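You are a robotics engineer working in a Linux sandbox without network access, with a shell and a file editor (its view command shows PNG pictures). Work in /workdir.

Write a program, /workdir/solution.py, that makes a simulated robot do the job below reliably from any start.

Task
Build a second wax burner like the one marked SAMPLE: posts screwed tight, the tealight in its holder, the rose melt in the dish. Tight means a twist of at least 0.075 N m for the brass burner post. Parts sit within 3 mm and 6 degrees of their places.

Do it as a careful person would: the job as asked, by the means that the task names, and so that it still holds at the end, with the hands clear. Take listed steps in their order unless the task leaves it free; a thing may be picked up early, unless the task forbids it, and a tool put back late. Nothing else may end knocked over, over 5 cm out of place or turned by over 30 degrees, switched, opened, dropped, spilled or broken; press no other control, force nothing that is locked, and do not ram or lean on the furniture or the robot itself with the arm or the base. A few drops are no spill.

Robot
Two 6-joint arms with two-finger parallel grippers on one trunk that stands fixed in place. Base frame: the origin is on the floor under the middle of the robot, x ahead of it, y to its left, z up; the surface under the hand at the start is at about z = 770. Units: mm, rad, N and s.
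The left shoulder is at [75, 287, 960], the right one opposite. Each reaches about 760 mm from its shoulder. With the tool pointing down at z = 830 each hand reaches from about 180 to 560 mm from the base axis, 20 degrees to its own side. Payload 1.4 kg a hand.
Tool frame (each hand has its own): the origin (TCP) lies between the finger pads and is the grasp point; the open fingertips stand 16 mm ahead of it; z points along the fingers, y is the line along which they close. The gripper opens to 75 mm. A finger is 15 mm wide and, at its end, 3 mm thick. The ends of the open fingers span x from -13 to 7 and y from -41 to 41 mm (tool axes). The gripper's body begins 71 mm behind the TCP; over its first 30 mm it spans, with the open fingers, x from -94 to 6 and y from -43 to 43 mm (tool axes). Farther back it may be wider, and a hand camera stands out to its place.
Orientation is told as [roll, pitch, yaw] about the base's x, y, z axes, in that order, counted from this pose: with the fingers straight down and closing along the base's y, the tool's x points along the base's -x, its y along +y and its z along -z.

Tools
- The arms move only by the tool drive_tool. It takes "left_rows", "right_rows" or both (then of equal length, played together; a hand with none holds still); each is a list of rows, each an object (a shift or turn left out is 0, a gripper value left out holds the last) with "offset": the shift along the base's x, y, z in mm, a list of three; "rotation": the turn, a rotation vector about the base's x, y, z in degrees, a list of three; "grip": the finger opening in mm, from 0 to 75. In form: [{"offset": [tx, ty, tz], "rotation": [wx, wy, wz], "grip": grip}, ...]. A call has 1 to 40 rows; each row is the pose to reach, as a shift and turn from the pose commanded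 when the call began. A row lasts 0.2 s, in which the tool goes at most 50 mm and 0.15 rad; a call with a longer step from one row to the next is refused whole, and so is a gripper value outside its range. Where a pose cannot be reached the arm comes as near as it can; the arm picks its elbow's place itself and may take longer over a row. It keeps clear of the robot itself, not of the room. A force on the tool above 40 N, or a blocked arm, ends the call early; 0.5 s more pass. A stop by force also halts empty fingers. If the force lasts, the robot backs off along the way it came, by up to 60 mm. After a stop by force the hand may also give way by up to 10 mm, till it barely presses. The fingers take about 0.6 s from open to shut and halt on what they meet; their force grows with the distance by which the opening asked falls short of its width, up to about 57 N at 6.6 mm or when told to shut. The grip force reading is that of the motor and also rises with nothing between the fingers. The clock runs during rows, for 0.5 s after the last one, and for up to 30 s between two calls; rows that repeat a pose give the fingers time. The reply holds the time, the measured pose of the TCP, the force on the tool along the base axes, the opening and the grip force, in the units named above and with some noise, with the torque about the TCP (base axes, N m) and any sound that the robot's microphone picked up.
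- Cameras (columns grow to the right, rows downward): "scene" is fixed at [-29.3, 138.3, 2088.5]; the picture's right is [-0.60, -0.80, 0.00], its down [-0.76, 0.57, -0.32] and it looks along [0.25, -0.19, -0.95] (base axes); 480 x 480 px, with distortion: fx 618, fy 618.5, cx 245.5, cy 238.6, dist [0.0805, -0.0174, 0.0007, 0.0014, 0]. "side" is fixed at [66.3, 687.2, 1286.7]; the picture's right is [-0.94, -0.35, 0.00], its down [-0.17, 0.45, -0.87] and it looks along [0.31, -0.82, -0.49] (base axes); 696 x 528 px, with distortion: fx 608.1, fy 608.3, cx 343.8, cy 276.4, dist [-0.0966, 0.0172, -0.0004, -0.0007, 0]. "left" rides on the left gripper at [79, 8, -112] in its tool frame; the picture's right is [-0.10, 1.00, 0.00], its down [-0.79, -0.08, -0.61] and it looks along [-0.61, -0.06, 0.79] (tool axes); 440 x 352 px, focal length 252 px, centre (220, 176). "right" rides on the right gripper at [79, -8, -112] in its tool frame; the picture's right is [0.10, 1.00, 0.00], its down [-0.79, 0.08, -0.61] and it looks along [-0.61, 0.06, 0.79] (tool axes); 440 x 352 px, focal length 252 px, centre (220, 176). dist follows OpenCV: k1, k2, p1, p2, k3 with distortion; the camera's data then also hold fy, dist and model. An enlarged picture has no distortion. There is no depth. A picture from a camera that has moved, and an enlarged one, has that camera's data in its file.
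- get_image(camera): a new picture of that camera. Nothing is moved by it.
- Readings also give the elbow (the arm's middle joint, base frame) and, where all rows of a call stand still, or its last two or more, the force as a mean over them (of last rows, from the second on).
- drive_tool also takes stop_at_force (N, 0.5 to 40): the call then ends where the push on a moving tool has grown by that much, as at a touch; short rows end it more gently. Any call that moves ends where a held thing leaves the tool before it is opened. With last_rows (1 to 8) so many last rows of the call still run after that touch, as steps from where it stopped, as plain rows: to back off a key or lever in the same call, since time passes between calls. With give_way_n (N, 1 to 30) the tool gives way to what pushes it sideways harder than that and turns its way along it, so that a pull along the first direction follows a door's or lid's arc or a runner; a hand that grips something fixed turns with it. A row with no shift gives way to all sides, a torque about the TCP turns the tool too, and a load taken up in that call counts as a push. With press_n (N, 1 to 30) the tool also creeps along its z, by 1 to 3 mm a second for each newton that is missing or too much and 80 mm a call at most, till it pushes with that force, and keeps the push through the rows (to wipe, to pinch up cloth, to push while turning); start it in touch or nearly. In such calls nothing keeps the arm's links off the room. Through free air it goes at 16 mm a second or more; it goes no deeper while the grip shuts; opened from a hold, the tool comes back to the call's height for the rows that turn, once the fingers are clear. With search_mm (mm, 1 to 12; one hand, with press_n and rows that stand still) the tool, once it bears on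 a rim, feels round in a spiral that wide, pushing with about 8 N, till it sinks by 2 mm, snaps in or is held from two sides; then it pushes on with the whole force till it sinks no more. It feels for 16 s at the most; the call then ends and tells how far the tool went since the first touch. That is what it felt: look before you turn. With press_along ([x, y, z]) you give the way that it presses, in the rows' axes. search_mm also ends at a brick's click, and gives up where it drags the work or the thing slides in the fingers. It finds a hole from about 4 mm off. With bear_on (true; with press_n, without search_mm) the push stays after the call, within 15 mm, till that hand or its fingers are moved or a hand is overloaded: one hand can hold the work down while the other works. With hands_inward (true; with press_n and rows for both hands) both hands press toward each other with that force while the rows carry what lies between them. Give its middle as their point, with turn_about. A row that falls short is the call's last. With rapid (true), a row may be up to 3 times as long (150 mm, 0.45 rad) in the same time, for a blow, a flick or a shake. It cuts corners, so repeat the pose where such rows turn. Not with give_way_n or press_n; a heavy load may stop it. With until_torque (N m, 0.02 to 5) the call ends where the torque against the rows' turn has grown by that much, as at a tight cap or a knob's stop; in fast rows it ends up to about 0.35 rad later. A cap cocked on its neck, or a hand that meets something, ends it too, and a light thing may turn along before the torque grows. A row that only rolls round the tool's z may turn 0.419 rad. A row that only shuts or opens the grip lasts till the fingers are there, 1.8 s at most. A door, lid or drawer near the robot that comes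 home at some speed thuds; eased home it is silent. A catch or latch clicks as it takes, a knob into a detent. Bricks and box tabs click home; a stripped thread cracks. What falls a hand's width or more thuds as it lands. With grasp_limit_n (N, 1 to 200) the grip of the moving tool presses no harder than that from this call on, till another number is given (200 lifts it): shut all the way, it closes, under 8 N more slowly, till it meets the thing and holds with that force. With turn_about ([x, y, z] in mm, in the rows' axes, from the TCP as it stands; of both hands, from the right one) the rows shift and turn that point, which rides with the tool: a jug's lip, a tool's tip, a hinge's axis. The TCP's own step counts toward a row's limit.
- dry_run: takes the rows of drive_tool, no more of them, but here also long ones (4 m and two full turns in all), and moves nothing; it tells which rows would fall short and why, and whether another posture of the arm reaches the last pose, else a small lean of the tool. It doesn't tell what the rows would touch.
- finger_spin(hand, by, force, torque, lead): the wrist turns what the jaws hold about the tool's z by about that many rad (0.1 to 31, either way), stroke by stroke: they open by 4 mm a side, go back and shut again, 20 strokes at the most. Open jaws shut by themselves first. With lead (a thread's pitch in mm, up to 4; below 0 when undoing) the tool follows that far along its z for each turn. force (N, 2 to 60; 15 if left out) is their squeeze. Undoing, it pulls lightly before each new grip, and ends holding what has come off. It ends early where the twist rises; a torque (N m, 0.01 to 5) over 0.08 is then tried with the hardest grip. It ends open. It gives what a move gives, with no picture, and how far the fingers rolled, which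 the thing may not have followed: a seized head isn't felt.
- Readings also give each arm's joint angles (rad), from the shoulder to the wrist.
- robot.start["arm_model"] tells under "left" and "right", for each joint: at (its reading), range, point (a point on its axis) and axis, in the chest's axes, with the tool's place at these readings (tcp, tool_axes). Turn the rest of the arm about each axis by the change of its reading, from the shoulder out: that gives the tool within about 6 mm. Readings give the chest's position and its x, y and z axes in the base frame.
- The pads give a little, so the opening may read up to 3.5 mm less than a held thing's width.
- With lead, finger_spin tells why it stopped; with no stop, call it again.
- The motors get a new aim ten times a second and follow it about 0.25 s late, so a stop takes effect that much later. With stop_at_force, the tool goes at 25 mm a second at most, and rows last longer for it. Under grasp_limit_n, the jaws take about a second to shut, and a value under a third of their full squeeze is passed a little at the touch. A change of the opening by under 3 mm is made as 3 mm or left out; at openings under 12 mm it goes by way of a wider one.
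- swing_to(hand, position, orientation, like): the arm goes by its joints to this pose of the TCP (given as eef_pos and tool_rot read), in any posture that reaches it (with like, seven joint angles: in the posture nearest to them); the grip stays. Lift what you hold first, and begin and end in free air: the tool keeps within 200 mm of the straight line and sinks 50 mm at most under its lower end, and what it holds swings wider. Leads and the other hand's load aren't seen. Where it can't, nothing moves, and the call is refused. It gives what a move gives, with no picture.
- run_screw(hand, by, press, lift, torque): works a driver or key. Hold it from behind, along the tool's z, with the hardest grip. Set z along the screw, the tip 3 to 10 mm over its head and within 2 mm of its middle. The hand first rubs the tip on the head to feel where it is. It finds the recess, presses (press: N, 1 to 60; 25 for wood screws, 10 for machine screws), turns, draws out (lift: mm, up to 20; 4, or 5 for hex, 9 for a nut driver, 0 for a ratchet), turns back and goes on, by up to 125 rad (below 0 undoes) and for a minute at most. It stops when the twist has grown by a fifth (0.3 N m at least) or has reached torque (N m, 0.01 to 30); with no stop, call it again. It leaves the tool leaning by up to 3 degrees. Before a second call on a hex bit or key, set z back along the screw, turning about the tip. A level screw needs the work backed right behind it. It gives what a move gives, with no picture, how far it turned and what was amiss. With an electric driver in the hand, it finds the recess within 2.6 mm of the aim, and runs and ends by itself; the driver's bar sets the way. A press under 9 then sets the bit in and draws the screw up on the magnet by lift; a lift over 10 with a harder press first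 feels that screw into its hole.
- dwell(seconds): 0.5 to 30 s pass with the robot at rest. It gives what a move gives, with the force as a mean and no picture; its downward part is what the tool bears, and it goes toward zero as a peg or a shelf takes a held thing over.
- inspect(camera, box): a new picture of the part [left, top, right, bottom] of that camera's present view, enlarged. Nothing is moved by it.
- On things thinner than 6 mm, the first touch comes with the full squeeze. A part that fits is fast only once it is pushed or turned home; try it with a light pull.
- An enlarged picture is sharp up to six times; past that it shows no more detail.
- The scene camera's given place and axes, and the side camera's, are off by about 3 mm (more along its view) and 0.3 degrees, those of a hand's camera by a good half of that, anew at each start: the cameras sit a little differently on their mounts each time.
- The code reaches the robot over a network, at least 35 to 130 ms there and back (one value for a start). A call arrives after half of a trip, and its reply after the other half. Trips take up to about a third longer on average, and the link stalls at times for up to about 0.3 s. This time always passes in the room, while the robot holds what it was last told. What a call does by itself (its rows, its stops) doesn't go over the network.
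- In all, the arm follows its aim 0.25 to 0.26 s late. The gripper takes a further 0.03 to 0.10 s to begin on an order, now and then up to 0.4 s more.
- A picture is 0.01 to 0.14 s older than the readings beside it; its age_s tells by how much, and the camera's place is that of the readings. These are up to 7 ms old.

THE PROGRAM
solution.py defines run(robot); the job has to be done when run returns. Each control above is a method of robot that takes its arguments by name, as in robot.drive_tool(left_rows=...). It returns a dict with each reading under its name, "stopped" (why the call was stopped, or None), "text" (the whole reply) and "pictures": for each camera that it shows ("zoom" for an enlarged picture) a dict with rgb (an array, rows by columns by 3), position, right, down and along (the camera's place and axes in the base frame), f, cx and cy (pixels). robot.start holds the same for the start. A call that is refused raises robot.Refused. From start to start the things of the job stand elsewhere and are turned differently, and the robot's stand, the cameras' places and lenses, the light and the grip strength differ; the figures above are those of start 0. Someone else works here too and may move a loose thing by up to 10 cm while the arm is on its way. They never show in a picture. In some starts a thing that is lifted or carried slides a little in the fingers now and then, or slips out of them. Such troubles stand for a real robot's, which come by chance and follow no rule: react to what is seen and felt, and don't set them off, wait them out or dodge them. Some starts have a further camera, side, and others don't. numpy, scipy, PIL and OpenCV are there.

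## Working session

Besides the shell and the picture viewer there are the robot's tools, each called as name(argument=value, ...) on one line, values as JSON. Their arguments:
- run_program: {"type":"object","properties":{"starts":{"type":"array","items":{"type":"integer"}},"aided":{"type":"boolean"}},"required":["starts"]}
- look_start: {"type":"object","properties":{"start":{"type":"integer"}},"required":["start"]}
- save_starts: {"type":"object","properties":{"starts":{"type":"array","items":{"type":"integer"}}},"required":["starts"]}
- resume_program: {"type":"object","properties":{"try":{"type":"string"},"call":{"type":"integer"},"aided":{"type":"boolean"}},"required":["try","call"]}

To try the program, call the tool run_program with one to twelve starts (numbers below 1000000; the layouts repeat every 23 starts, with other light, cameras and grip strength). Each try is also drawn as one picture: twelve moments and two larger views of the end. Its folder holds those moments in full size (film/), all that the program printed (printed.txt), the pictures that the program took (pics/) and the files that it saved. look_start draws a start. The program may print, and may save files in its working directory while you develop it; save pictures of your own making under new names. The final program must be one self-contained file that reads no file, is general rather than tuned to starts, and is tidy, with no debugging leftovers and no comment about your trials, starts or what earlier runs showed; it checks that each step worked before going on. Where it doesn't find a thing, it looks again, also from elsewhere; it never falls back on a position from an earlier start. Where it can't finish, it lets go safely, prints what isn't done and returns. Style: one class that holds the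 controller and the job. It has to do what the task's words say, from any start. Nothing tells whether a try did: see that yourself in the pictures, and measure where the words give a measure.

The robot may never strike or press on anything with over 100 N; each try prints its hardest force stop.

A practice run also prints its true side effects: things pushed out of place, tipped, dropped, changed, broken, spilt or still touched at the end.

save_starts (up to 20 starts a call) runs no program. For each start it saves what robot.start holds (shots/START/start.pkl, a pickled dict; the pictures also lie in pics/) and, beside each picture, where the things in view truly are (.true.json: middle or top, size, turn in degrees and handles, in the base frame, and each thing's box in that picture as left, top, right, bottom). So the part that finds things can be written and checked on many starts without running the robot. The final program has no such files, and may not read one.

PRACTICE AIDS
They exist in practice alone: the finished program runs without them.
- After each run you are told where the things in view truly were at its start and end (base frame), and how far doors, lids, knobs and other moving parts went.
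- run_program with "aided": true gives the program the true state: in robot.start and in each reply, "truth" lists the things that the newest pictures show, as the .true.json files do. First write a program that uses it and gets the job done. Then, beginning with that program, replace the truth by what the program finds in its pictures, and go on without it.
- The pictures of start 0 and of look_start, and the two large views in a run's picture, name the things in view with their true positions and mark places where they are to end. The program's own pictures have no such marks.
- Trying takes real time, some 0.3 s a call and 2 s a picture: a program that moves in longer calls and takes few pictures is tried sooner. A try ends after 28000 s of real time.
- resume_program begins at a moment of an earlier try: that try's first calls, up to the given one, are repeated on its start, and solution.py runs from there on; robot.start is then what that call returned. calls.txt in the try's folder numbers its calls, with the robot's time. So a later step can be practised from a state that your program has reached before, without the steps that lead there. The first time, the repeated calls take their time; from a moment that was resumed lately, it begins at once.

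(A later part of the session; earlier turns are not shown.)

run_program(starts=[1198,1204,1220,1221,1222,1223,1224,1225,1226,1227,1228,1229], aided=true)

```text
start 1198: the program ran to its end; ended at 1757 s after 748 calls; force stops 0; side effects: none; picture: runs/056_start1198/film.png
truly, at the start (base frame, mm): slate burner base middle [528.0, -26.0, 784.0], turned -141.0 degrees; tealight holder middle [325.0, -178.0, 777.0], turned 79.0 degrees; tealight middle [323.0, -16.0, 778.0], turned -71.0 degrees; wooden burner ring middle [438.0, -205.0, 776.0], turned -80.0 degrees; melting dish middle [346.0, 99.0, 782.0], turned -103.0 degrees; wax rose melt middle [594.0, 184.0, 787.0], turned 70.0 degrees; brass burner post middle [436.0, 263.0, 824.0], turned -92.0 degrees; brass burner post middle [434.0, 208.0, 824.0], turned -92.0 degrees; brass burner post middle [433.0, 154.0, 824.0], turned -92.0 degrees; post block middle [434.0, 208.0, 781.0], turned -92.0 degrees; small candle box middle [618.0, 230.0, 1147.0], turned -85.0 degrees; small candle box middle [628.0, 320.0, 1147.0], turned -90.0 degrees; small candle box middle [628.0, 140.0, 1147.0], turned -95.0 degrees; small candle box middle [618.0, 40.0, 1147.0], turned -92.0 degrees
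truly, at the end (base frame, mm): slate burner base middle [339.0, -26.0, 784.0], turned -170.0 degrees; tealight holder middle [339.0, -27.0, 793.0], turned 59.0 degrees; tealight middle [347.0, 98.0, 782.0], turned -24.0 degrees; wooden burner ring middle [438.0, -205.0, 776.0], turned -80.0 degrees; melting dish middle [346.0, 99.0, 782.0], turned -103.0 degrees; wax rose melt middle [594.0, 184.0, 787.0], turned 70.0 degrees; brass burner post middle [296.0, -11.0, 838.0], turned -127.0 degrees; brass burner post middle [374.0, 3.0, 838.0], turned -163.0 degrees; brass burner post middle [347.0, -72.0, 838.0], turned -108.0 degrees; measuring jug middle [414.0, -583.0, 830.0], turned 70.0 degrees; post block middle [429.0, 208.0, 781.0], turned -91.0 degrees; small candle box middle [628.0, 320.0, 1147.0], turned -90.0 degrees; top hutch drawer middle [427.0, -300.0, 604.0], slid to 0.0 (shut 0.0, open 368.0); small candle box middle [618.0, 230.0, 1147.0], turned -85.0 degrees; sample wax burner middle [632.0, -230.0, 846.0], turned -90.0 degrees
truly, parts that move: top hutch drawer slides from 0 (shut) to 368 (open) mm: 0 at the start, 0 to 0 on the way, 0 at the end; left hutch door turns from 0 (shut) to 108 (open) degrees: 0 at the start, 0 to 0 on the way, 0 at the end; middle hutch drawer slides from 0 (shut) to 368 (open) mm: 0 at the start, 0 to 0 on the way, 0 at the end
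Stopped: no hand can take hold of the tealight as needed. Not done: the tealight, the ring, the dish, the rose

start 1204: the program ran to its end; ended at 1960 s after 914 calls; force stops 0; side effects: none; picture: runs/056_start1204/film.png
truly, at the start (base frame, mm): slate burner base middle [412.0, -28.0, 784.0], turned -88.0 degrees; tealight holder middle [284.0, -23.0, 777.0], turned -58.0 degrees; tealight middle [319.0, -313.0, 778.0], turned -120.0 degrees; wooden burner ring middle [404.0, -193.0, 776.0], turned -85.0 degrees; melting dish middle [561.0, -73.0, 782.0], turned 59.0 degrees; wax rose melt middle [443.0, 163.0, 787.0], turned 131.0 degrees; brass burner post middle [581.0, 198.0, 824.0], turned -117.0 degrees; brass burner post middle [556.0, 150.0, 824.0], turned -117.0 degrees; brass burner post middle [531.0, 101.0, 824.0], turned -117.0 degrees; small candle box middle [618.0, 40.0, 1147.0], turned -92.0 degrees; sample wax burner middle [632.0, -230.0, 846.0], turned -90.0 degrees; small candle box middle [628.0, 320.0, 1147.0], turned -90.0 degrees; post block middle [556.0, 150.0, 781.0], turned -117.0 degrees; small candle box middle [618.0, 230.0, 1147.0], turned -85.0 degrees; top hutch drawer middle [427.0, -300.0, 604.0], slid to 0.0 (shut 0.0, open 368.0); six-petal silicone mould middle [628.0, -400.0, 1119.0], turned 90.0 degrees
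truly, at the end (base frame, mm): slate burner base middle [357.0, 139.0, 784.0], turned -154.0 degrees; tealight holder middle [356.0, 138.0, 793.0], turned -121.0 degrees; tealight middle [356.0, 138.0, 799.0], turned 25.0 degrees; wooden burner ring middle [357.0, 139.0, 881.0], turned -34.0 degrees; melting dish middle [357.0, 140.0, 887.0], turned 95.0 degrees; wax rose melt middle [357.0, 142.0, 896.0], turned 148.0 degrees; brass burner post middle [311.0, 142.0, 838.0], turned -158.0 degrees; brass burner post middle [383.0, 177.0, 838.0], turned 176.0 degrees; brass burner post middle [377.0, 98.0, 838.0], turned -80.0 degrees; measuring jug middle [415.0, -582.0, 830.0], turned 70.0 degrees; six-petal silicone mould middle [628.0, -400.0, 1119.0], turned 90.0 degrees; small candle box middle [628.0, 320.0, 1147.0], turned -90.0 degrees; small candle box middle [618.0, 230.0, 1147.0], turned -85.0 degrees; post block middle [545.0, 151.0, 781.0], turned -118.0 degrees; top hutch drawer middle [427.0, -300.0, 604.0], slid to 0.0 (shut 0.0, open 368.0); sample wax burner middle [632.0, -230.0, 846.0], turned -90.0 degrees
truly, parts that move: top hutch drawer slides from 0 (shut) to 368 (open) mm: 0 at the start, 0 to 0 on the way, 0 at the end; left hutch door turns from 0 (shut) to 108 (open) degrees: 0 at the start, 0 to 0 on the way, 0 at the end
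The wax burner is built.

start 1220: the program ran to its end; ended at 1859 s after 895 calls; force stops 0; side effects: none; picture: runs/056_start1220/film.png
truly, at the start (base frame, mm): slate burner base middle [470.0, 59.0, 784.0], turned 101.0 degrees; tealight holder middle [396.0, -128.0, 777.0], turned -20.0 degrees; tealight middle [553.0, -251.0, 778.0], turned 162.0 degrees; wooden burner ring middle [523.0, -111.0, 776.0], turned -88.0 degrees; melting dish middle [453.0, 200.0, 782.0], turned -64.0 degrees; wax rose melt middle [371.0, 374.0, 787.0], turned -64.0 degrees; brass burner post middle [618.0, 321.0, 824.0], turned -97.0 degrees; brass burner post middle [611.0, 267.0, 824.0], turned -97.0 degrees; brass burner post middle [604.0, 212.0, 824.0], turned -97.0 degrees; measuring jug middle [465.0, -482.0, 830.0], turned 70.0 degrees; post block middle [611.0, 267.0, 781.0], turned -97.0 degrees; small candle box middle [668.0, 330.0, 1147.0], turned -85.0 degrees; small candle box middle [678.0, 240.0, 1147.0], turned -95.0 degrees; small candle box middle [668.0, 140.0, 1147.0], turned -92.0 degrees; nine-petal silicone mould middle [678.0, -410.0, 1119.0], turned 120.0 degrees; four-petal silicone mould middle [678.0, -530.0, 1119.0], turned 150.0 degrees
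truly, at the end (base frame, mm): slate burner base middle [383.0, 81.0, 784.0], turned 64.0 degrees; tealight holder middle [382.0, 82.0, 793.0], turned -24.0 degrees; tealight middle [382.0, 82.0, 799.0], turned 37.0 degrees; wooden burner ring middle [383.0, 82.0, 881.0], turned -56.0 degrees; melting dish middle [382.0, 83.0, 887.0], turned -69.0 degrees; wax rose melt middle [382.0, 82.0, 896.0], turned -112.0 degrees; brass burner post middle [341.0, 101.0, 838.0], turned -135.0 degrees; brass burner post middle [421.0, 107.0, 838.0], turned 157.0 degrees; brass burner post middle [386.0, 35.0, 838.0], turned -65.0 degrees; measuring jug middle [465.0, -482.0, 830.0], turned 70.0 degrees; post block middle [598.0, 267.0, 781.0], turned -103.0 degrees; nine-petal silicone mould middle [678.0, -410.0, 1119.0], turned 120.0 degrees; small candle box middle [668.0, 330.0, 1147.0], turned -85.0 degrees; six-petal silicone mould middle [678.0, -300.0, 1119.0], turned 90.0 degrees; small candle box middle [678.0, 420.0, 1147.0], turned -90.0 degrees; four-petal silicone mould middle [678.0, -530.0, 1119.0], turned 150.0 degrees
truly, parts that move: top hutch drawer slides from 0 (shut) to 368 (open) mm: 0 at the start, 0 to 0 on the way, 0 at the end; middle hutch drawer slides from 0 (shut) to 368 (open) mm: 0 at the start, 0 to 0 on the way, 0 at the end; left hutch door turns from 0 (shut) to 108 (open) degrees: 0 at the start, 0 to 0 on the way, 0 at the end
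The wax burner is built.

start 1221: the program ran to its end; ended at 1901 s after 920 calls; force stops 0; side effects: none; picture: runs/056_start1221/film.png
truly, at the start (base frame, mm): slate burner base middle [528.0, -26.0, 784.0], turned -141.0 degrees; tealight holder middle [325.0, -178.0, 777.0], turned 79.0 degrees; tealight middle [323.0, -16.0, 778.0], turned -71.0 degrees; wooden burner ring middle [438.0, -205.0, 776.0], turned -80.0 degrees; melting dish middle [346.0, 99.0, 782.0], turned -103.0 degrees; wax rose melt middle [594.0, 184.0, 787.0], turned 70.0 degrees; brass burner post middle [436.0, 264.0, 824.0], turned -92.0 degrees; brass burner post middle [434.0, 209.0, 824.0], turned -92.0 degrees; brass burner post middle [433.0, 154.0, 824.0], turned -92.0 degrees; post block middle [434.0, 209.0, 781.0], turned -92.0 degrees; small candle box middle [618.0, 40.0, 1147.0], turned -92.0 degrees; small candle box middle [628.0, 140.0, 1147.0], turned -95.0 degrees
truly, at the end (base frame, mm): slate burner base middle [332.0, -33.0, 784.0], turned -167.0 degrees; tealight holder middle [332.0, -33.0, 793.0], turned 62.0 degrees; tealight middle [332.0, -33.0, 799.0], turned 18.0 degrees; wooden burner ring middle [332.0, -33.0, 881.0], turned -46.0 degrees; melting dish middle [332.0, -34.0, 887.0], turned -169.0 degrees; wax rose melt middle [333.0, -33.0, 896.0], turned 29.0 degrees; brass burner post middle [288.0, -20.0, 838.0], turned -121.0 degrees; brass burner post middle [366.0, -1.0, 838.0], turned -159.0 degrees; brass burner post middle [343.0, -78.0, 838.0], turned 87.0 degrees; measuring jug middle [415.0, -582.0, 830.0], turned 70.0 degrees; post block middle [430.0, 209.0, 781.0], turned -91.0 degrees; small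 candle box middle [628.0, 320.0, 1147.0], turned -90.0 degrees; small candle box middle [618.0, 230.0, 1147.0], turned -85.0 degrees; top hutch drawer middle [427.0, -300.0, 604.0], slid to 0.0 (shut 0.0, open 368.0); sample wax burner middle [632.0, -230.0, 846.0], turned -90.0 degrees
truly, parts that move: top hutch drawer slides from 0 (shut) to 368 (open) mm: 0 at the start, 0 to 0 on the way, 0 at the end; left hutch door turns from 0 (shut) to 108 (open) degrees: 0 at the start, 0 to 0 on the way, 0 at the end; middle hutch drawer slides from 0 (shut) to 368 (open) mm: 0 at the start, 0 to 0 on the way, 0 at the end
The wax burner is built.

start 1222: the program ran to its end; ended at 1758 s after 823 calls; force stops 0; side effects: none; picture: runs/056_start1222/film.png
truly, at the start (base frame, mm): slate burner base middle [405.0, 9.0, 784.0], turned 179.0 degrees; tealight holder middle [547.0, 82.0, 777.0], turned 133.0 degrees; tealight middle [339.0, -244.0, 778.0], turned 130.0 degrees; wooden burner ring middle [462.0, -147.0, 776.0], turned -90.0 degrees; melting dish middle [336.0, 205.0, 782.0], turned 60.0 degrees; wax rose melt middle [472.0, 370.0, 787.0], turned -90.0 degrees; brass burner post middle [446.0, 248.0, 824.0], turned -88.0 degrees; brass burner post middle [449.0, 193.0, 824.0], turned -88.0 degrees; brass burner post middle [451.0, 138.0, 824.0], turned -88.0 degrees; post block middle [449.0, 193.0, 781.0], turned -88.0 degrees; small candle box middle [618.0, 90.0, 1147.0], turned -92.0 degrees; small candle box middle [628.0, 190.0, 1147.0], turned -95.0 degrees; small candle box middle [618.0, 280.0, 1147.0], turned -85.0 degrees; small candle box middle [628.0, 370.0, 1147.0], turned -90.0 degrees; sample wax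 burner middle [632.0, -180.0, 846.0], turned -90.0 degrees
truly, at the end (base frame, mm): slate burner base middle [344.0, 64.0, 784.0], turned 132.0 degrees; tealight holder middle [345.0, 64.0, 793.0], turned 45.0 degrees; tealight middle [346.0, 64.0, 799.0], turned -80.0 degrees; wooden burner ring middle [344.0, 64.0, 881.0], turned -108.0 degrees; melting dish middle [344.0, 63.0, 887.0], turned 53.0 degrees; wax rose melt middle [343.0, 63.0, 896.0], turned -138.0 degrees; brass burner post middle [388.0, 50.0, 838.0], turned 123.0 degrees; brass burner post middle [335.0, 109.0, 838.0], turned -118.0 degrees; brass burner post middle [311.0, 33.0, 838.0], turned -75.0 degrees; measuring jug middle [414.0, -533.0, 830.0], turned 70.0 degrees; post block middle [444.0, 192.0, 781.0], turned -86.0 degrees; six-petal silicone mould middle [628.0, -350.0, 1119.0], turned 90.0 degrees; nine-petal silicone mould middle [628.0, -460.0, 1119.0], turned 120.0 degrees; small candle box middle [628.0, 370.0, 1147.0], turned -90.0 degrees; small candle box middle [618.0, 280.0, 1147.0], turned -85.0 degrees; four-petal silicone mould middle [628.0, -580.0, 1119.0], turned 150.0 degrees
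truly, parts that move: top hutch drawer slides from 0 (shut) to 368 (open) mm: 0 at the start, 0 to 0 on the way, 0 at the end; middle hutch drawer slides from 0 (shut) to 368 (open) mm: 0 at the start, 0 to 0 on the way, 0 at the end; left hutch door turns from 0 (shut) to 108 (open) degrees: 0 at the start, 0 to 0 on the way, 0 at the end
The wax burner is built.

start 1223: the program ran to its end; ended at 1793 s after 869 calls; force stops 0; side effects: none; picture: runs/056_start1223/film.png
truly, at the start (base frame, mm): slate burner base middle [497.0, 5.0, 784.0], turned 65.0 degrees; tealight holder middle [367.0, 73.0, 777.0], turned 89.0 degrees; tealight middle [367.0, -3.0, 778.0], turned 142.0 degrees; wooden burner ring middle [442.0, -246.0, 776.0], turned 65.0 degrees; melting dish middle [371.0, 165.0, 782.0], turned -179.0 degrees; wax rose melt middle [285.0, 173.0, 787.0], turned -94.0 degrees; brass burner post middle [541.0, 291.0, 824.0], turned -123.0 degrees; brass burner post middle [511.0, 245.0, 824.0], turned -123.0 degrees; brass burner post middle [481.0, 199.0, 824.0], turned -123.0 degrees; post block middle [511.0, 245.0, 781.0], turned -123.0 degrees; small candle box middle [618.0, 280.0, 1147.0], turned -85.0 degrees; small candle box middle [628.0, 190.0, 1147.0], turned -95.0 degrees; small candle box middle [618.0, 90.0, 1147.0], turned -92.0 degrees; small candle box middle [628.0, 370.0, 1147.0], turned -90.0 degrees; sample wax burner middle [632.0, -180.0, 846.0], turned -90.0 degrees
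truly, at the end (base frame, mm): slate burner base middle [332.0, -38.0, 784.0], turned 62.0 degrees; tealight holder middle [332.0, -39.0, 793.0], turned 36.0 degrees; tealight middle [332.0, -39.0, 799.0], turned 133.0 degrees; wooden burner ring middle [332.0, -38.0, 881.0], turned -178.0 degrees; melting dish middle [332.0, -38.0, 887.0], turned 114.0 degrees; wax rose melt middle [332.0, -39.0, 896.0], turned -117.0 degrees; brass burner post middle [334.0, -84.0, 838.0], turned -97.0 degrees; brass burner post middle [292.0, -17.0, 838.0], turned 169.0 degrees; brass burner post middle [371.0, -14.0, 838.0], turned 122.0 degrees; measuring jug middle [414.0, -533.0, 830.0], turned 70.0 degrees; post block middle [503.0, 244.0, 781.0], turned -124.0 degrees; six-petal silicone mould middle [628.0, -350.0, 1119.0], turned 90.0 degrees; nine-petal silicone mould middle [628.0, -460.0, 1119.0], turned 120.0 degrees; small candle box middle [628.0, 370.0, 1147.0], turned -90.0 degrees; small candle box middle [618.0, 280.0, 1147.0], turned -85.0 degrees; top hutch drawer middle [427.0, -250.0, 604.0], slid to 0.0 (shut 0.0, open 368.0)
truly, parts that move: top hutch drawer slides from 0 (shut) to 368 (open) mm: 0 at the start, 0 to 0 on the way, 0 at the end; left hutch door turns from 0 (shut) to 108 (open) degrees: 0 at the start, 0 to 0 on the way, 0 at the end; middle hutch drawer slides from 0 (shut) to 368 (open) mm: 0 at the start, 0 to 0 on the way, 0 at the end
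The wax burner is built.

start 1224: the program ran to its end; ended at 472 s after 262 calls; force stops 0; side effects: none; picture: runs/056_start1224/film.png
truly, at the start (base frame, mm): slate burner base middle [448.0, 0.0, 784.0], turned 91.0 degrees; tealight holder middle [517.0, -399.0, 777.0], turned 27.0 degrees; tealight middle [538.0, -142.0, 778.0], turned 43.0 degrees; wooden burner ring middle [411.0, -234.0, 776.0], turned -76.0 degrees; melting dish middle [579.0, 120.0, 782.0], turned -54.0 degrees; wax rose melt middle [699.0, 149.0, 787.0], turned 44.0 degrees; brass burner post middle [440.0, 264.0, 824.0], turned -99.0 degrees; brass burner post middle [432.0, 210.0, 824.0], turned -99.0 degrees; brass burner post middle [423.0, 156.0, 824.0], turned -99.0 degrees; measuring jug middle [465.0, -582.0, 830.0], turned 70.0 degrees; post block middle [432.0, 210.0, 781.0], turned -99.0 degrees; six-petal silicone mould middle [678.0, -400.0, 1119.0], turned 90.0 degrees; nine-petal silicone mould middle [678.0, -510.0, 1119.0], turned 120.0 degrees
truly, at the end (base frame, mm): slate burner base middle [448.0, 0.0, 784.0], turned 91.0 degrees; tealight holder middle [517.0, -399.0, 777.0], turned 27.0 degrees; tealight middle [538.0, -142.0, 778.0], turned 43.0 degrees; wooden burner ring middle [411.0, -234.0, 776.0], turned -76.0 degrees; melting dish middle [579.0, 120.0, 782.0], turned -54.0 degrees; wax rose melt middle [699.0, 149.0, 787.0], turned 44.0 degrees; brass burner post middle [440.0, 264.0, 824.0], turned -99.0 degrees; brass burner post middle [432.0, 210.0, 824.0], turned -99.0 degrees; brass burner post middle [423.0, 156.0, 824.0], turned -99.0 degrees; measuring jug middle [465.0, -582.0, 830.0], turned 70.0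 degrees; post block middle [432.0, 210.0, 781.0], turned -99.0 degrees; six-petal silicone mould middle [678.0, -400.0, 1119.0], turned 90.0 degrees; top hutch drawer middle [477.0, -300.0, 604.0], slid to 0.0 (shut 0.0, open 368.0); nine-petal silicone mould middle [678.0, -510.0, 1119.0], turned 120.0 degrees; small candle box middle [678.0, 320.0, 1147.0], turned -90.0 degrees
truly, parts that move: top hutch drawer slides from 0 (shut) to 368 (open) mm: 0 at the start, 0 to 0 on the way, 0 at the end
Stopped: the views of the base do not agree. Not done: measuring the arms, finding the parts, making room for the work, measuring the arms at the work, the holder, post 1, post 2, post 3, the tealight, the ring, the dish, the rose

start 1225: the program ran to its end; ended at 1904 s after 918 calls; force stops 0; side effects: none; picture: runs/056_start1225/film.png
truly, at the start (base frame, mm): slate burner base middle [446.0, 18.0, 784.0], turned -114.0 degrees; tealight holder middle [407.0, -330.0, 777.0], turned -146.0 degrees; tealight middle [331.0, -119.0, 778.0], turned 130.0 degrees; wooden burner ring middle [455.0, -199.0, 776.0], turned -83.0 degrees; melting dish middle [306.0, 176.0, 782.0], turned 90.0 degrees; wax rose melt middle [547.0, 321.0, 787.0], turned -77.0 degrees; brass burner post middle [422.0, 283.0, 824.0], turned -79.0 degrees; brass burner post middle [432.0, 229.0, 824.0], turned -79.0 degrees; brass burner post middle [443.0, 175.0, 824.0], turned -79.0 degrees; measuring jug middle [415.0, -532.0, 830.0], turned 70.0 degrees; post block middle [432.0, 229.0, 781.0], turned -79.0 degrees; small candle box middle [618.0, 280.0, 1147.0], turned -85.0 degrees; small candle box middle [628.0, 190.0, 1147.0], turned -95.0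 degrees; nine-petal silicone mould middle [628.0, -460.0, 1119.0], turned 120.0 degrees; six-petal silicone mould middle [628.0, -350.0, 1119.0], turned 90.0 degrees; small candle box middle [628.0, 370.0, 1147.0], turned -90.0 degrees
truly, at the end (base frame, mm): slate burner base middle [366.0, 37.0, 784.0], turned -131.0 degrees; tealight holder middle [366.0, 38.0, 793.0], turned -108.0 degrees; tealight middle [366.0, 39.0, 799.0], turned 126.0 degrees; wooden burner ring middle [366.0, 38.0, 881.0], turned -11.0 degrees; melting dish middle [366.0, 38.0, 887.0], turned 100.0 degrees; wax rose melt middle [365.0, 39.0, 896.0], turned -125.0 degrees; brass burner post middle [375.0, 83.0, 838.0], turned -149.0 degrees; brass burner post middle [322.0, 22.0, 838.0], turned -76.0 degrees; brass burner post middle [401.0, 7.0, 838.0], turned -21.0 degrees; measuring jug middle [415.0, -532.0, 830.0], turned 70.0 degrees; post block middle [424.0, 228.0, 781.0], turned -79.0 degrees; six-petal silicone mould middle [628.0, -350.0, 1119.0], turned 90.0 degrees; nine-petal silicone mould middle [628.0, -460.0, 1119.0], turned 120.0 degrees; small candle box middle [628.0, 370.0, 1147.0], turned -90.0 degrees; small candle box middle [618.0, 280.0, 1147.0], turned -85.0 degrees; top hutch drawer middle [427.0, -250.0, 604.0], slid to 0.0 (shut 0.0, open 368.0)
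truly, parts that move: top hutch drawer slides from 0 (shut) to 368 (open) mm: 0 at the start, 0 to 0 on the way, 0 at the end; left hutch door turns from 0 (shut) to 108 (open) degrees: 0 at the start, 0 to 0 on the way, 0 at the end; middle hutch drawer slides from 0 (shut) to 368 (open) mm: 0 at the start, 0 to 0 on the way, 0 at the end
The wax burner is built.

start 1226: the program ran to its end; ended at 1043 s after 452 calls; force stops 0; side effects: none; picture: runs/056_start1226/film.png
truly, at the start (base frame, mm): slate burner base middle [480.0, 51.0, 784.0], turned 120.0 degrees; tealight holder middle [310.0, -96.0, 777.0], turned -5.0 degrees; tealight middle [355.0, -219.0, 778.0], turned 91.0 degrees; wooden burner ring middle [465.0, -155.0, 776.0], turned -101.0 degrees; melting dish middle [337.0, 78.0, 782.0], turned -88.0 degrees; wax rose melt middle [433.0, 419.0, 787.0], turned -27.0 degrees; brass burner post middle [415.0, 313.0, 824.0], turned -69.0 degrees; brass burner post middle [434.0, 262.0, 824.0], turned -69.0 degrees; brass burner post middle [454.0, 210.0, 824.0], turned -69.0 degrees; post block middle [434.0, 262.0, 781.0], turned -69.0 degrees; small candle box middle [628.0, 420.0, 1147.0], turned -90.0 degrees; sample wax burner middle [632.0, -130.0, 846.0], turned -90.0 degrees; small candle box middle [618.0, 330.0, 1147.0], turned -85.0 degrees; top hutch drawer middle [427.0, -200.0, 604.0], slid to 0.0 (shut 0.0, open 368.0); small candle box middle [618.0, 140.0, 1147.0], turned -92.0 degrees
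truly, at the end (base frame, mm): slate burner base middle [361.0, 28.0, 784.0], turned 76.0 degrees; tealight holder middle [361.0, 28.0, 793.0], turned -9.0 degrees; tealight middle [355.0, -219.0, 778.0], turned 91.0 degrees; wooden burner ring middle [465.0, -155.0, 776.0], turned -101.0 degrees; melting dish middle [343.0, 229.0, 782.0], turned -63.0 degrees; wax rose melt middle [433.0, 419.0, 787.0], turned -27.0 degrees; brass burner post middle [341.0, 273.0, 778.0], turned -81.0 degrees; brass burner post middle [430.0, 260.0, 824.0], turned -69.0 degrees; brass burner post middle [374.0, -16.0, 838.0], turned -53.0 degrees; measuring jug middle [415.0, -482.0, 830.0], turned 70.0 degrees; post block middle [430.0, 260.0, 781.0], turned -69.0 degrees; small candle box middle [618.0, 330.0, 1147.0], turned -85.0 degrees; small candle box middle [628.0, 420.0, 1147.0], turned -90.0 degrees; small candle box middle [628.0, 240.0, 1147.0], turned -95.0 degrees
truly, parts that move: top hutch drawer slides from 0 (shut) to 368 (open) mm: 0 at the start, 0 to 0 on the way, 0 at the end; left hutch door turns from 0 (shut) to 108 (open) degrees: 0 at the start, 0 to 0 on the way, 0 at the end
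Stopped: no hand can take hold of the post 3 as needed. Not done: post 2, post 3, the tealight, the ring, the dish, the rose

start 1227: the program ran to its end; ended at 1874 s after 873 calls; force stops 0; side effects: none; picture: runs/056_start1227/film.png
truly, at the start (base frame, mm): slate burner base middle [412.0, -28.0, 784.0], turned -88.0 degrees; tealight holder middle [284.0, -23.0, 777.0], turned -58.0 degrees; tealight middle [319.0, -313.0, 778.0], turned -120.0 degrees; wooden burner ring middle [404.0, -193.0, 776.0], turned -85.0 degrees; melting dish middle [561.0, -73.0, 782.0], turned 59.0 degrees; wax rose melt middle [443.0, 163.0, 787.0], turned 131.0 degrees; brass burner post middle [581.0, 198.0, 824.0], turned -117.0 degrees; brass burner post middle [556.0, 149.0, 824.0], turned -117.0 degrees; brass burner post middle [531.0, 100.0, 824.0], turned -117.0 degrees; small candle box middle [618.0, 40.0, 1147.0], turned -92.0 degrees; sample wax burner middle [632.0, -230.0, 846.0], turned -90.0 degrees; small candle box middle [628.0, 320.0, 1147.0], turned -90.0 degrees; six-petal silicone mould middle [628.0, -400.0, 1119.0], turned 90.0 degrees; small candle box middle [618.0, 230.0, 1147.0], turned -85.0 degrees
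truly, at the end (base frame, mm): slate burner base middle [354.0, 91.0, 784.0], turned -103.0 degrees; tealight holder middle [354.0, 91.0, 793.0], turned -70.0 degrees; tealight middle [354.0, 91.0, 799.0], turned -94.0 degrees; wooden burner ring middle [354.0, 91.0, 881.0], turned -103.0 degrees; melting dish middle [355.0, 92.0, 887.0], turned 86.0 degrees; wax rose melt middle [354.0, 93.0, 896.0], turned 8.0 degrees; brass burner post middle [322.0, 58.0, 838.0], turned -77.0 degrees; brass burner post middle [341.0, 135.0, 838.0], turned -161.0 degrees; brass burner post middle [399.0, 81.0, 838.0], turned -30.0 degrees; measuring jug middle [414.0, -583.0, 830.0], turned 70.0 degrees; six-petal silicone mould middle [628.0, -400.0, 1119.0], turned 90.0 degrees; nine-petal silicone mould middle [628.0, -510.0, 1119.0], turned 120.0 degrees; small candle box middle [628.0, 320.0, 1147.0], turned -90.0 degrees; top hutch drawer middle [427.0, -300.0, 604.0], slid to 0.0 (shut 0.0, open 368.0); small candle box middle [618.0, 230.0, 1147.0], turned -85.0 degrees; post block middle [546.0, 150.0, 781.0], turned -119.0 degrees
truly, parts that move: top hutch drawer slides from 0 (shut) to 368 (open) mm: 0 at the start, 0 to 0 on the way, 0 at the end; left hutch door turns from 0 (shut) to 108 (open) degrees: 0 at the start, 0 to 0 on the way, 0 at the end; middle hutch drawer slides from 0 (shut) to 368 (open) mm: 0 at the start, 0 to 0 on the way, 0 at the end
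The wax burner is built.

start 1228: the program ran to its end; ended at 1859 s after 863 calls; force stops 0; side effects: none; picture: runs/056_start1228/film.png
truly, at the start (base frame, mm): slate burner base middle [421.0, -89.0, 784.0], turned -97.0 degrees; tealight holder middle [458.0, -203.0, 777.0], turned 98.0 degrees; tealight middle [564.0, -108.0, 778.0], turned -16.0 degrees; wooden burner ring middle [437.0, -359.0, 776.0], turned -42.0 degrees; melting dish middle [452.0, 56.0, 782.0], turned 31.0 degrees; wax rose melt middle [300.0, 66.0, 787.0], turned -120.0 degrees; brass burner post middle [555.0, 108.0, 824.0], turned -82.0 degrees; brass burner post middle [563.0, 54.0, 824.0], turned -82.0 degrees; brass burner post middle [571.0, -1.0, 824.0], turned -82.0 degrees; small candle box middle [618.0, -10.0, 1147.0], turned -92.0 degrees; post block middle [563.0, 54.0, 781.0], turned -82.0 degrees; sample wax burner middle [632.0, -280.0, 846.0], turned -90.0 degrees; small candle box middle [628.0, 270.0, 1147.0], turned -90.0 degrees; small candle box middle [628.0, 90.0, 1147.0], turned -95.0 degrees
truly, at the end (base frame, mm): slate burner base middle [360.0, -95.0, 784.0], turned -140.0 degrees; tealight holder middle [360.0, -95.0, 793.0], turned 93.0 degrees; tealight middle [360.0, -94.0, 799.0], turned 4.0 degrees; wooden burner ring middle [359.0, -95.0, 881.0], turned -20.0 degrees; melting dish middle [359.0, -94.0, 887.0], turned 11.0 degrees; wax rose melt middle [360.0, -95.0, 896.0], turned -145.0 degrees; brass burner post middle [376.0, -52.0, 838.0], turned -138.0 degrees; brass burner post middle [314.0, -103.0, 838.0], turned -37.0 degrees; brass burner post middle [389.0, -130.0, 838.0], turned -14.0 degrees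; measuring jug middle [415.0, -632.0, 830.0], turned 70.0 degrees; six-petal silicone mould middle [628.0, -450.0, 1119.0], turned 90.0 degrees; top hutch drawer middle [427.0, -350.0, 604.0], slid to 0.0 (shut 0.0, open 368.0); nine-petal silicone mould middle [628.0, -560.0, 1119.0], turned 120.0 degrees; small candle box middle [628.0, 270.0, 1147.0], turned -90.0 degrees; sample wax burner middle [632.0, -280.0, 846.0], turned -90.0 degrees; small candle box middle [618.0, 180.0, 1147.0], turned -85.0 degrees
truly, parts that move: top hutch drawer slides from 0 (shut) to 368 (open) mm: 0 at the start, 0 to 0 on the way, 0 at the end; middle hutch drawer slides from 0 (shut) to 368 (open) mm: 0 at the start, 0 to 0 on the way, 0 at the end; left hutch door turns from 0 (shut) to 108 (open) degrees: 0 at the start, 0 to 0 on the way, 0 at the end
The wax burner is built.

start 1229: the program ran to its end; ended at 1804 s after 854 calls; force stops 0; side effects: none; picture: runs/056_start1229/film.png
truly, at the start (base frame, mm): slate burner base middle [421.0, -37.0, 784.0], turned -100.0 degrees; tealight holder middle [501.0, 97.0, 777.0], turned 66.0 degrees; tealight middle [391.0, -188.0, 778.0], turned -8.0 degrees; wooden burner ring middle [517.0, -235.0, 776.0], turned -86.0 degrees; melting dish middle [409.0, 98.0, 782.0], turned -87.0 degrees; wax rose melt middle [393.0, 225.0, 787.0], turned 138.0 degrees; brass burner post middle [662.0, 182.0, 824.0], turned -116.0 degrees; brass burner post middle [638.0, 133.0, 824.0], turned -116.0 degrees; brass burner post middle [614.0, 83.0, 824.0], turned -116.0 degrees; post block middle [638.0, 133.0, 781.0], turned -116.0 degrees; small candle box middle [668.0, 230.0, 1147.0], turned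 -85.0 degrees; small candle box middle [678.0, 140.0, 1147.0], turned -95.0 degrees; small candle box middle [668.0, 40.0, 1147.0], turned -92.0 degrees; sample wax burner middle [682.0, -230.0, 846.0], turned -90.0 degrees; small candle box middle [678.0, 320.0, 1147.0], turned -90.0 degrees
truly, at the end (base frame, mm): slate burner base middle [384.0, -56.0, 784.0], turned -116.0 degrees; tealight holder middle [383.0, -56.0, 793.0], turned 24.0 degrees; tealight middle [383.0, -55.0, 799.0], turned 66.0 degrees; wooden burner ring middle [383.0, -57.0, 881.0], turned -116.0 degrees; melting dish middle [382.0, -57.0, 887.0], turned -87.0 degrees; wax rose melt middle [382.0, -57.0, 896.0], turned 113.0 degrees; brass burner post middle [345.0, -82.0, 838.0], turned -100.0 degrees; brass burner post middle [381.0, -10.0, 838.0], turned 169.0 degrees; brass burner post middle [425.0, -77.0, 838.0], turned -55.0 degrees; measuring jug middle [465.0, -582.0, 830.0], turned 70.0 degrees; six-petal silicone mould middle [678.0, -400.0, 1119.0], turned 90.0 degrees; top hutch drawer middle [477.0, -300.0, 604.0], slid to 0.0 (shut 0.0, open 368.0); nine-petal silicone mould middle [678.0, -510.0, 1119.0], turned 120.0 degrees; small candle box middle [678.0, 320.0, 1147.0], turned -90.0 degrees
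truly, parts that move: top hutch drawer slides from 0 (shut) to 368 (open) mm: 0 at the start, 0 to 0 on the way, 0 at the end; left hutch door turns from 0 (shut) to 108 (open) degrees: 0 at the start, 0 to 0 on the way, 0 at the end; middle hutch drawer slides from 0 (shut) to 368 (open) mm: 0 at the start, 0 to 0 on the way, 0 at the end
The wax burner is built.
```

```bash
cd /workdir/dev; ./lg ../runs/056_start1224 | cut -c1-190 | head -120; cat pk3.py pk2.py
```

```text
0 0s learn_arms
5 5s search 
 . 9 l base Mz 0.01 0.76 0.76 1.00 [-9.8 -2.8 -4.3] 58.8
9 11s calibrate 
 . 11 l base Mz -0.06 0.76 0.76 1.00 [-4.4 -0.7 -3.3] 58.4
 . 13 l base Mz 0.0 0.80 0.80 1.00 [-5.1 2.3 -2.4] 58.5
 . 15 l base Mz -0.01 0.70 0.70 1.00 [-3.3 4.8 -4.9] 59.1
 . 17 l base Mz 0.05 0.69 0.69 1.00 [-3.5 2.8 -6.3] 59.0
 . 19 l base Mz 0.04 0.77 0.77 1.00 [-4.2 -3.1 -1.8] 59.1
 . 21 l base Mz 0.02 0.81 0.81 1.00 [-7.1 -2.8 -1.4] 58.3
 . 23 l base Mz 0.01 0.75 0.75 1.00 [-7.1 -0.4 -4.8] 58.6
 . 25 l base Mz 0.04 0.84 0.84 1.00 [-9.1 -4.1 -0.1] 58.6
 . 27 l base Mz -0.05 0.82 0.82 1.00 [-6.2 2.8 -2.3] 58.8
 . 30 r base Mz 0.01 0.76 0.76 1.00 [ 1.4 -2.2 -1.9] 62.3
 . 32 r base Mz 0.01 0.76 0.76 1.00 [ 1.8 -4.4 -1.1] 62.5
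 . 34 r base Mz 0.01 0.76 0.76 1.00 [ 5.3 -3.4 2.7] 62.5
 . 36 r base Mz -0.02 0.71 0.71 1.00 [ 4.5 -4.6 -0.3] 62.0
 . 38 r base Mz -0.06 0.78 0.78 1.00 [ 0.4 -1.3 -5.7] 61.7
 . 40 r base Mz 0.05 0.85 0.85 1.00 [-1.5 -0.1 -2.2] 62.6
 . 42 r base Mz 0.07 0.82 0.82 1.00 [ 1.3 -0. 1.1] 62.8
 . 44 r base Mz -0.01 0.82 0.82 1.00 [-3.8 0.4 -4.7] 62.4
 . 46 r base Mz 0.07 0.85 0.85 1.00 [-2.4 -4.3 -4.3] 62.2
 cal False [0. 0. 0. 0. 0. 0. 0. 0. 0. 0. 0.] [0. 0. 0. 0. 0. 0. 0. 0. 0. 0. 0.]
46 !!! learn_arms Trouble(the views of the base do not agree)
46 78s learn_arms
48 78s search 
 . 52 l base Mz 0.07 0.75 0.75 1.00 [-9.4 -2. -4.1] 58.8
52 87s calibrate 
 . 54 l base Mz -0.05 0.80 0.80 1.00 [-5. -0.9 -3.7] 58.4
 . 56 l base Mz 0.0 0.75 0.75 1.00 [-5. 1.9 -2.8] 58.4
 . 58 l base Mz 0.01 0.81 0.81 1.00 [-7.2 -1.4 -4.5] 58.6
 . 60 l base Mz 0.05 0.86 0.86 1.00 [-7.9 -1.6 -3.3] 58.5
 . 62 l base Mz 0.02 0.82 0.82 1.00 [-10. -5.3 -0.1] 58.5
 . 64 l base Mz 0.02 0.75 0.75 1.00 [-4.3 -3. -1.6] 58.9
 . 66 l base Mz -0.02 0.68 0.68 1.00 [-4.5 0.8 -6.3] 58.7
 . 68 l base Mz 0.05 0.69 0.69 1.00 [-4.7 4.5 -5.2] 59.1
 . 70 l base Mz -0.03 0.83 0.83 1.00 [-6.8 2.2 -2.4] 58.8
 . 73 r base Mz 0.01 0.74 0.74 1.00 [ 1.3 -2.1 -2.1] 62.3
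 . 75 r base Mz -0.01 0.83 0.83 1.00 [ 1.2 -3.4 -0.8] 62.7
 . 77 r base Mz -0.01 0.74 0.74 1.00 [ 4.8 -3. 2.6] 62.7
 . 79 r base Mz -0.04 0.72 0.72 1.00 [ 4.3 -4.5 -0.3] 62.0
 . 81 r base Mz -0.02 0.78 0.78 1.00 [ 0.3 -0.9 -5.7] 61.9
 . 83 r base Mz 0.01 0.87 0.87 1.00 [-1.1 -0.5 -2.4] 62.6
 . 85 r base Mz -0.04 0.82 0.82 1.00 [ 1.7 -0.2 1.2] 62.6
 . 87 r base Mz -0.01 0.83 0.83 1.00 [-4.3 0.4 -5. ] 62.5
 . 89 r base Mz 0.02 0.80 0.80 1.00 [-1.2 -5. -4.5] 62.1
 cal False [0. 0. 0. 0. 0. 0. 0. 0. 0. 0. 0.] [0. 0. 0. 0. 0. 0. 0. 0. 0. 0. 0.]
89 !!! learn_arms Trouble(the views of the base do not agree)
89 154s learn_arms
91 154s search 
 . 95 l base Mz 0.02 0.76 0.76 1.00 [-9.9 -3.4 -4.3] 58.7
95 164s calibrate 
 . 97 l base Mz 0.02 0.77 0.77 1.00 [-4.4 -0.7 -3.5] 58.5
 . 99 l base Mz -0.04 0.80 0.80 1.00 [-5.3 1.4 -2.4] 58.4
 . 101 l base Mz -0.03 0.73 0.73 1.00 [-3.2 4.3 -4.9] 59.1
 . 103 l base Mz 0.04 0.68 0.68 1.00 [-2.8 2.7 -5.7] 59.2
 . 105 l base Mz 0.05 0.76 0.76 1.00 [-4.6 -3.1 -1.6] 59.0
 . 107 l base Mz 0.02 0.83 0.83 1.00 [-7.4 -2.8 -1.2] 58.3
 . 109 l base Mz -0.02 0.75 0.75 1.00 [-7.4 -0.3 -5.1] 58.8
 . 111 l base Mz 0.02 0.83 0.83 1.00 [-9.1 -3.8 0.1] 58.7
 . 113 l base Mz -0.01 0.79 0.79 1.00 [-5.8 2.6 -2.4] 58.8
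 . 116 r base Mz -0.02 0.78 0.78 1.00 [ 1.4 -2. -2.1] 62.4
 . 118 r base Mz 0.01 0.79 0.79 1.00 [ 1. -3.1 -1. ] 62.6
 . 120 r base Mz 0.04 0.75 0.75 1.00 [ 4.6 -2.9 2.6] 62.5
 . 122 r base Mz 0.0 0.69 0.69 1.00 [ 4.9 -4.6 -0.1] 62.0
 . 124 r base Mz 0.0 0.75 0.75 1.00 [ 0.1 -0.8 -5.4] 61.8
 . 126 r base Mz 0.04 0.86 0.86 1.00 [-1.3 -0.2 -2.5] 62.7
 . 128 r base Mz 0.03 0.82 0.82 1.00 [ 1.6 -0.3 1. ] 62.6
 . 130 r base Mz 0.0 0.82 0.82 1.00 [-4.6 0.9 -4.8] 62.5
 . 132 r base Mz -0.02 0.83 0.83 1.00 [-2.1 -4.1 -4.8] 62.1
 cal False [0. 0. 0. 0. 0. 0. 0. 0. 0. 0. 0.] [0. 0. 0. 0. 0. 0. 0. 0. 0. 0. 0.]
132 !!! learn_arms Trouble(the views of the base do not agree)
132 232s learn_arms
134 232s search 
 . 138 l base Mz 0.08 0.79 0.79 1.00 [-10. -3.1 -4.2] 58.6
138 242s calibrate 
 . 140 l base Mz -0.02 0.78 0.78 1.00 [-4.8 -0.8 -3.5] 58.5
 . 142 l base Mz 0.02 0.77 0.77 1.00 [-5.4 1.3 -2.5] 58.4
 . 144 l base Mz -0.04 0.72 0.72 1.00 [-4.2 3.1 -4.6] 58.9
 . 146 l base Mz 0.03 0.65 0.65 1.00 [-3.3 2. -6. ] 59.0
 . 148 l base Mz 0.03 0.77 0.77 1.00 [-4.7 -3.2 -1.5] 59.0
 . 150 l base Mz 0.01 0.85 0.85 1.00 [-7.3 -2.9 -1.1] 58.4
 . 152 l base Mz 0.01 0.76 0.76 1.00 [-7.8 -0.2 -4.9] 58.9
 . 154 l base Mz 0.01 0.84 0.84 1.00 [-10.2 -4. 0.2] 58.5
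 . 156 l base Mz -0.04 0.81 0.81 1.00 [-6. 2.1 -2.1] 58.8
 . 159 r base Mz 0.0 0.78 0.78 1.00 [ 1.3 -2. -2.2] 62.4
 . 161 r base Mz 0.03 0.81 0.81 1.00 [ 1.8 -4.3 -1. ] 62.6
 . 163 r base Mz 0.01 0.75 0.75 1.00 [ 5.1 -3.3 2.7] 62.4
 . 165 r base Mz -0.04 0.69 0.69 1.00 [ 4.9 -4.3 -0.4] 61.9
 . 167 r base Mz -0.02 0.77 0.77 1.00 [-0. -0.6 -5.5] 61.8
 . 169 r base Mz -0.03 0.86 0.86 1.00 [-1.3 -0.5 -2.5] 62.6
 . 171 r base Mz -0.05 0.78 0.78 1.00 [ 2.6 -1.3 0.6] 62.5
 . 173 r base Mz -0.02 0.83 0.83 1.00 [-4.6 0.3 -5. ] 62.5
 . 175 r base Mz 0.02 0.83 0.83 1.00 [-1.4 -4.6 -4. ] 62.0
 cal False [0. 0. 0. 0. 0. 0. 0. 0. 0. 0. 0.] [0. 0. 0. 0. 0. 0. 0. 0. 0. 0. 0.]
175 !!! learn_arms Trouble(the views of the base do not agree)
175 310s learn_arms
177 310s search 
 . 181 l base Mz 0.02 0.76 0.76 1.00 [-10.3 -3. -3.9] 58.7
181 320s calibrate 
 . 183 l base Mz -0.01 0.79 0.79 1.00 [-4.9 -1. -3.7] 58.4
 . 185 l base Mz -0.03 0.81 0.81 1.00 [-5.3 1.3 -2.6] 58.4
 . 187 l base Mz 0.0 0.70 0.70 1.00 [-3.2 4.2 -4.9] 59.1
 . 189 l base Mz 0.02 0.67 0.67 1.00 [-3.3 2.5 -6.4] 59.0
 . 191 l base Mz 0.01 0.78 0.78 1.00 [-5.8 -4.3 -1.5] 58.9
 . 193 l base Mz 0.0 0.83 0.83 1.00 [-7.5 -3. -1.2] 58.3
 . 195 l base Mz -0.01 0.75 0.75 1.00 [-7.6 -0.3 -5. ] 58.7
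 . 197 l base Mz 0.02 0.83 0.83 1.00 [-10.1 -4.4 -0.2] 58.6
 . 199 l base Mz -0.05 0.82 0.82 1.00 [-6.4 1.2 -2.1] 58.8
 . 202 r base Mz -0.02 0.76 0.76 1.00 [ 1.5 -2.1 -2.2] 62.3
 . 204 r base Mz -0.02 0.77 0.77 1.00 [ 1.1 -3.4 -0.7] 62.6
 . 206 r base Mz 0.05 0.78 0.78 1.00 [ 5. -2.4 2.5] 62.5
 . 208 r base Mz -0.03 0.70 0.70 1.00 [ 4.4 -4.5 -0.3] 61.9
 . 210 r base Mz -0.08 0.77 0.77 1.00 [ 0. -1. -5.5] 61.8
 . 212 r base Mz 0.0 0.88 0.88 1.00 [-1.5 -0.2 -2.6] 62.7
 . 214 r base Mz -0.02 0.81 0.81 1.00 [ 1.9 -0.5 0.8] 62.5
 . 216 r base Mz -0.02 0.81 0.81 1.00 [-4.9 0.9 -4.9] 62.5
 . 218 r base Mz 0.01 0.83 0.83 1.00 [-1. -4.9 -4.3] 62.0
 cal False [0. 0. 0. 0. 0. 0. 0. 0. 0. 0. 0.] [0. 0. 0. 0. 0. 0. 0. 0. 0. 0. 0.]
218 !!! learn_arms Trouble(the views of the base do not agree)
from data import *
ims=[]; lab=[]
for a in sys.argv[1:]:
    run,cs=a.split(':'); L=shots(run)
    for c in cs.split(','):
        lo,hi=map(int,(c+'-'+c).split('-')[:2])
        for e in L:
            if lo<=e['call']<=hi: ims.append(cv2.resize(e['pic']['rgb'][:,:,::-1],(440,352))); lab.append(f"{run[-3:]} {e['call']}")
show(ims,min(4,len(ims)),.8,lab)
from data import *
ims=[]; lab=[]
for a in sys.argv[1:]:
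    run,cs=a.split(':'); L=shots(run)
    for c in map(int,cs.split(',')):
        e=shot(L,c); j,v=replay(e); tag=e['tag']; s=e.get('seen'); things=[]
        if 'things' in e: things=[(SHAPES[k],f) for k,f in e['things']]
        elif tag.startswith('held'): things=[(SHAPES[tag[5:]],v.tool@e['guess'])]
        elif tag: things=[(j.looks_of(j.parts[tag]) if tag in j.parts else SHAPES[tag],s.pose if s else e['guess'])]
        if 'seat' in e: things.append((SHAPES[e['seat'][0].split()[0]],e['seat'][1]))
        ims.append(cv2.resize(draw(v,things,1),(440,352))); lab.append(f"{run[-3:]} {c} {tag} {'%.2f'%s.score if s else ''}")
show(ims,min(3,len(ims)),1.,lab)
```

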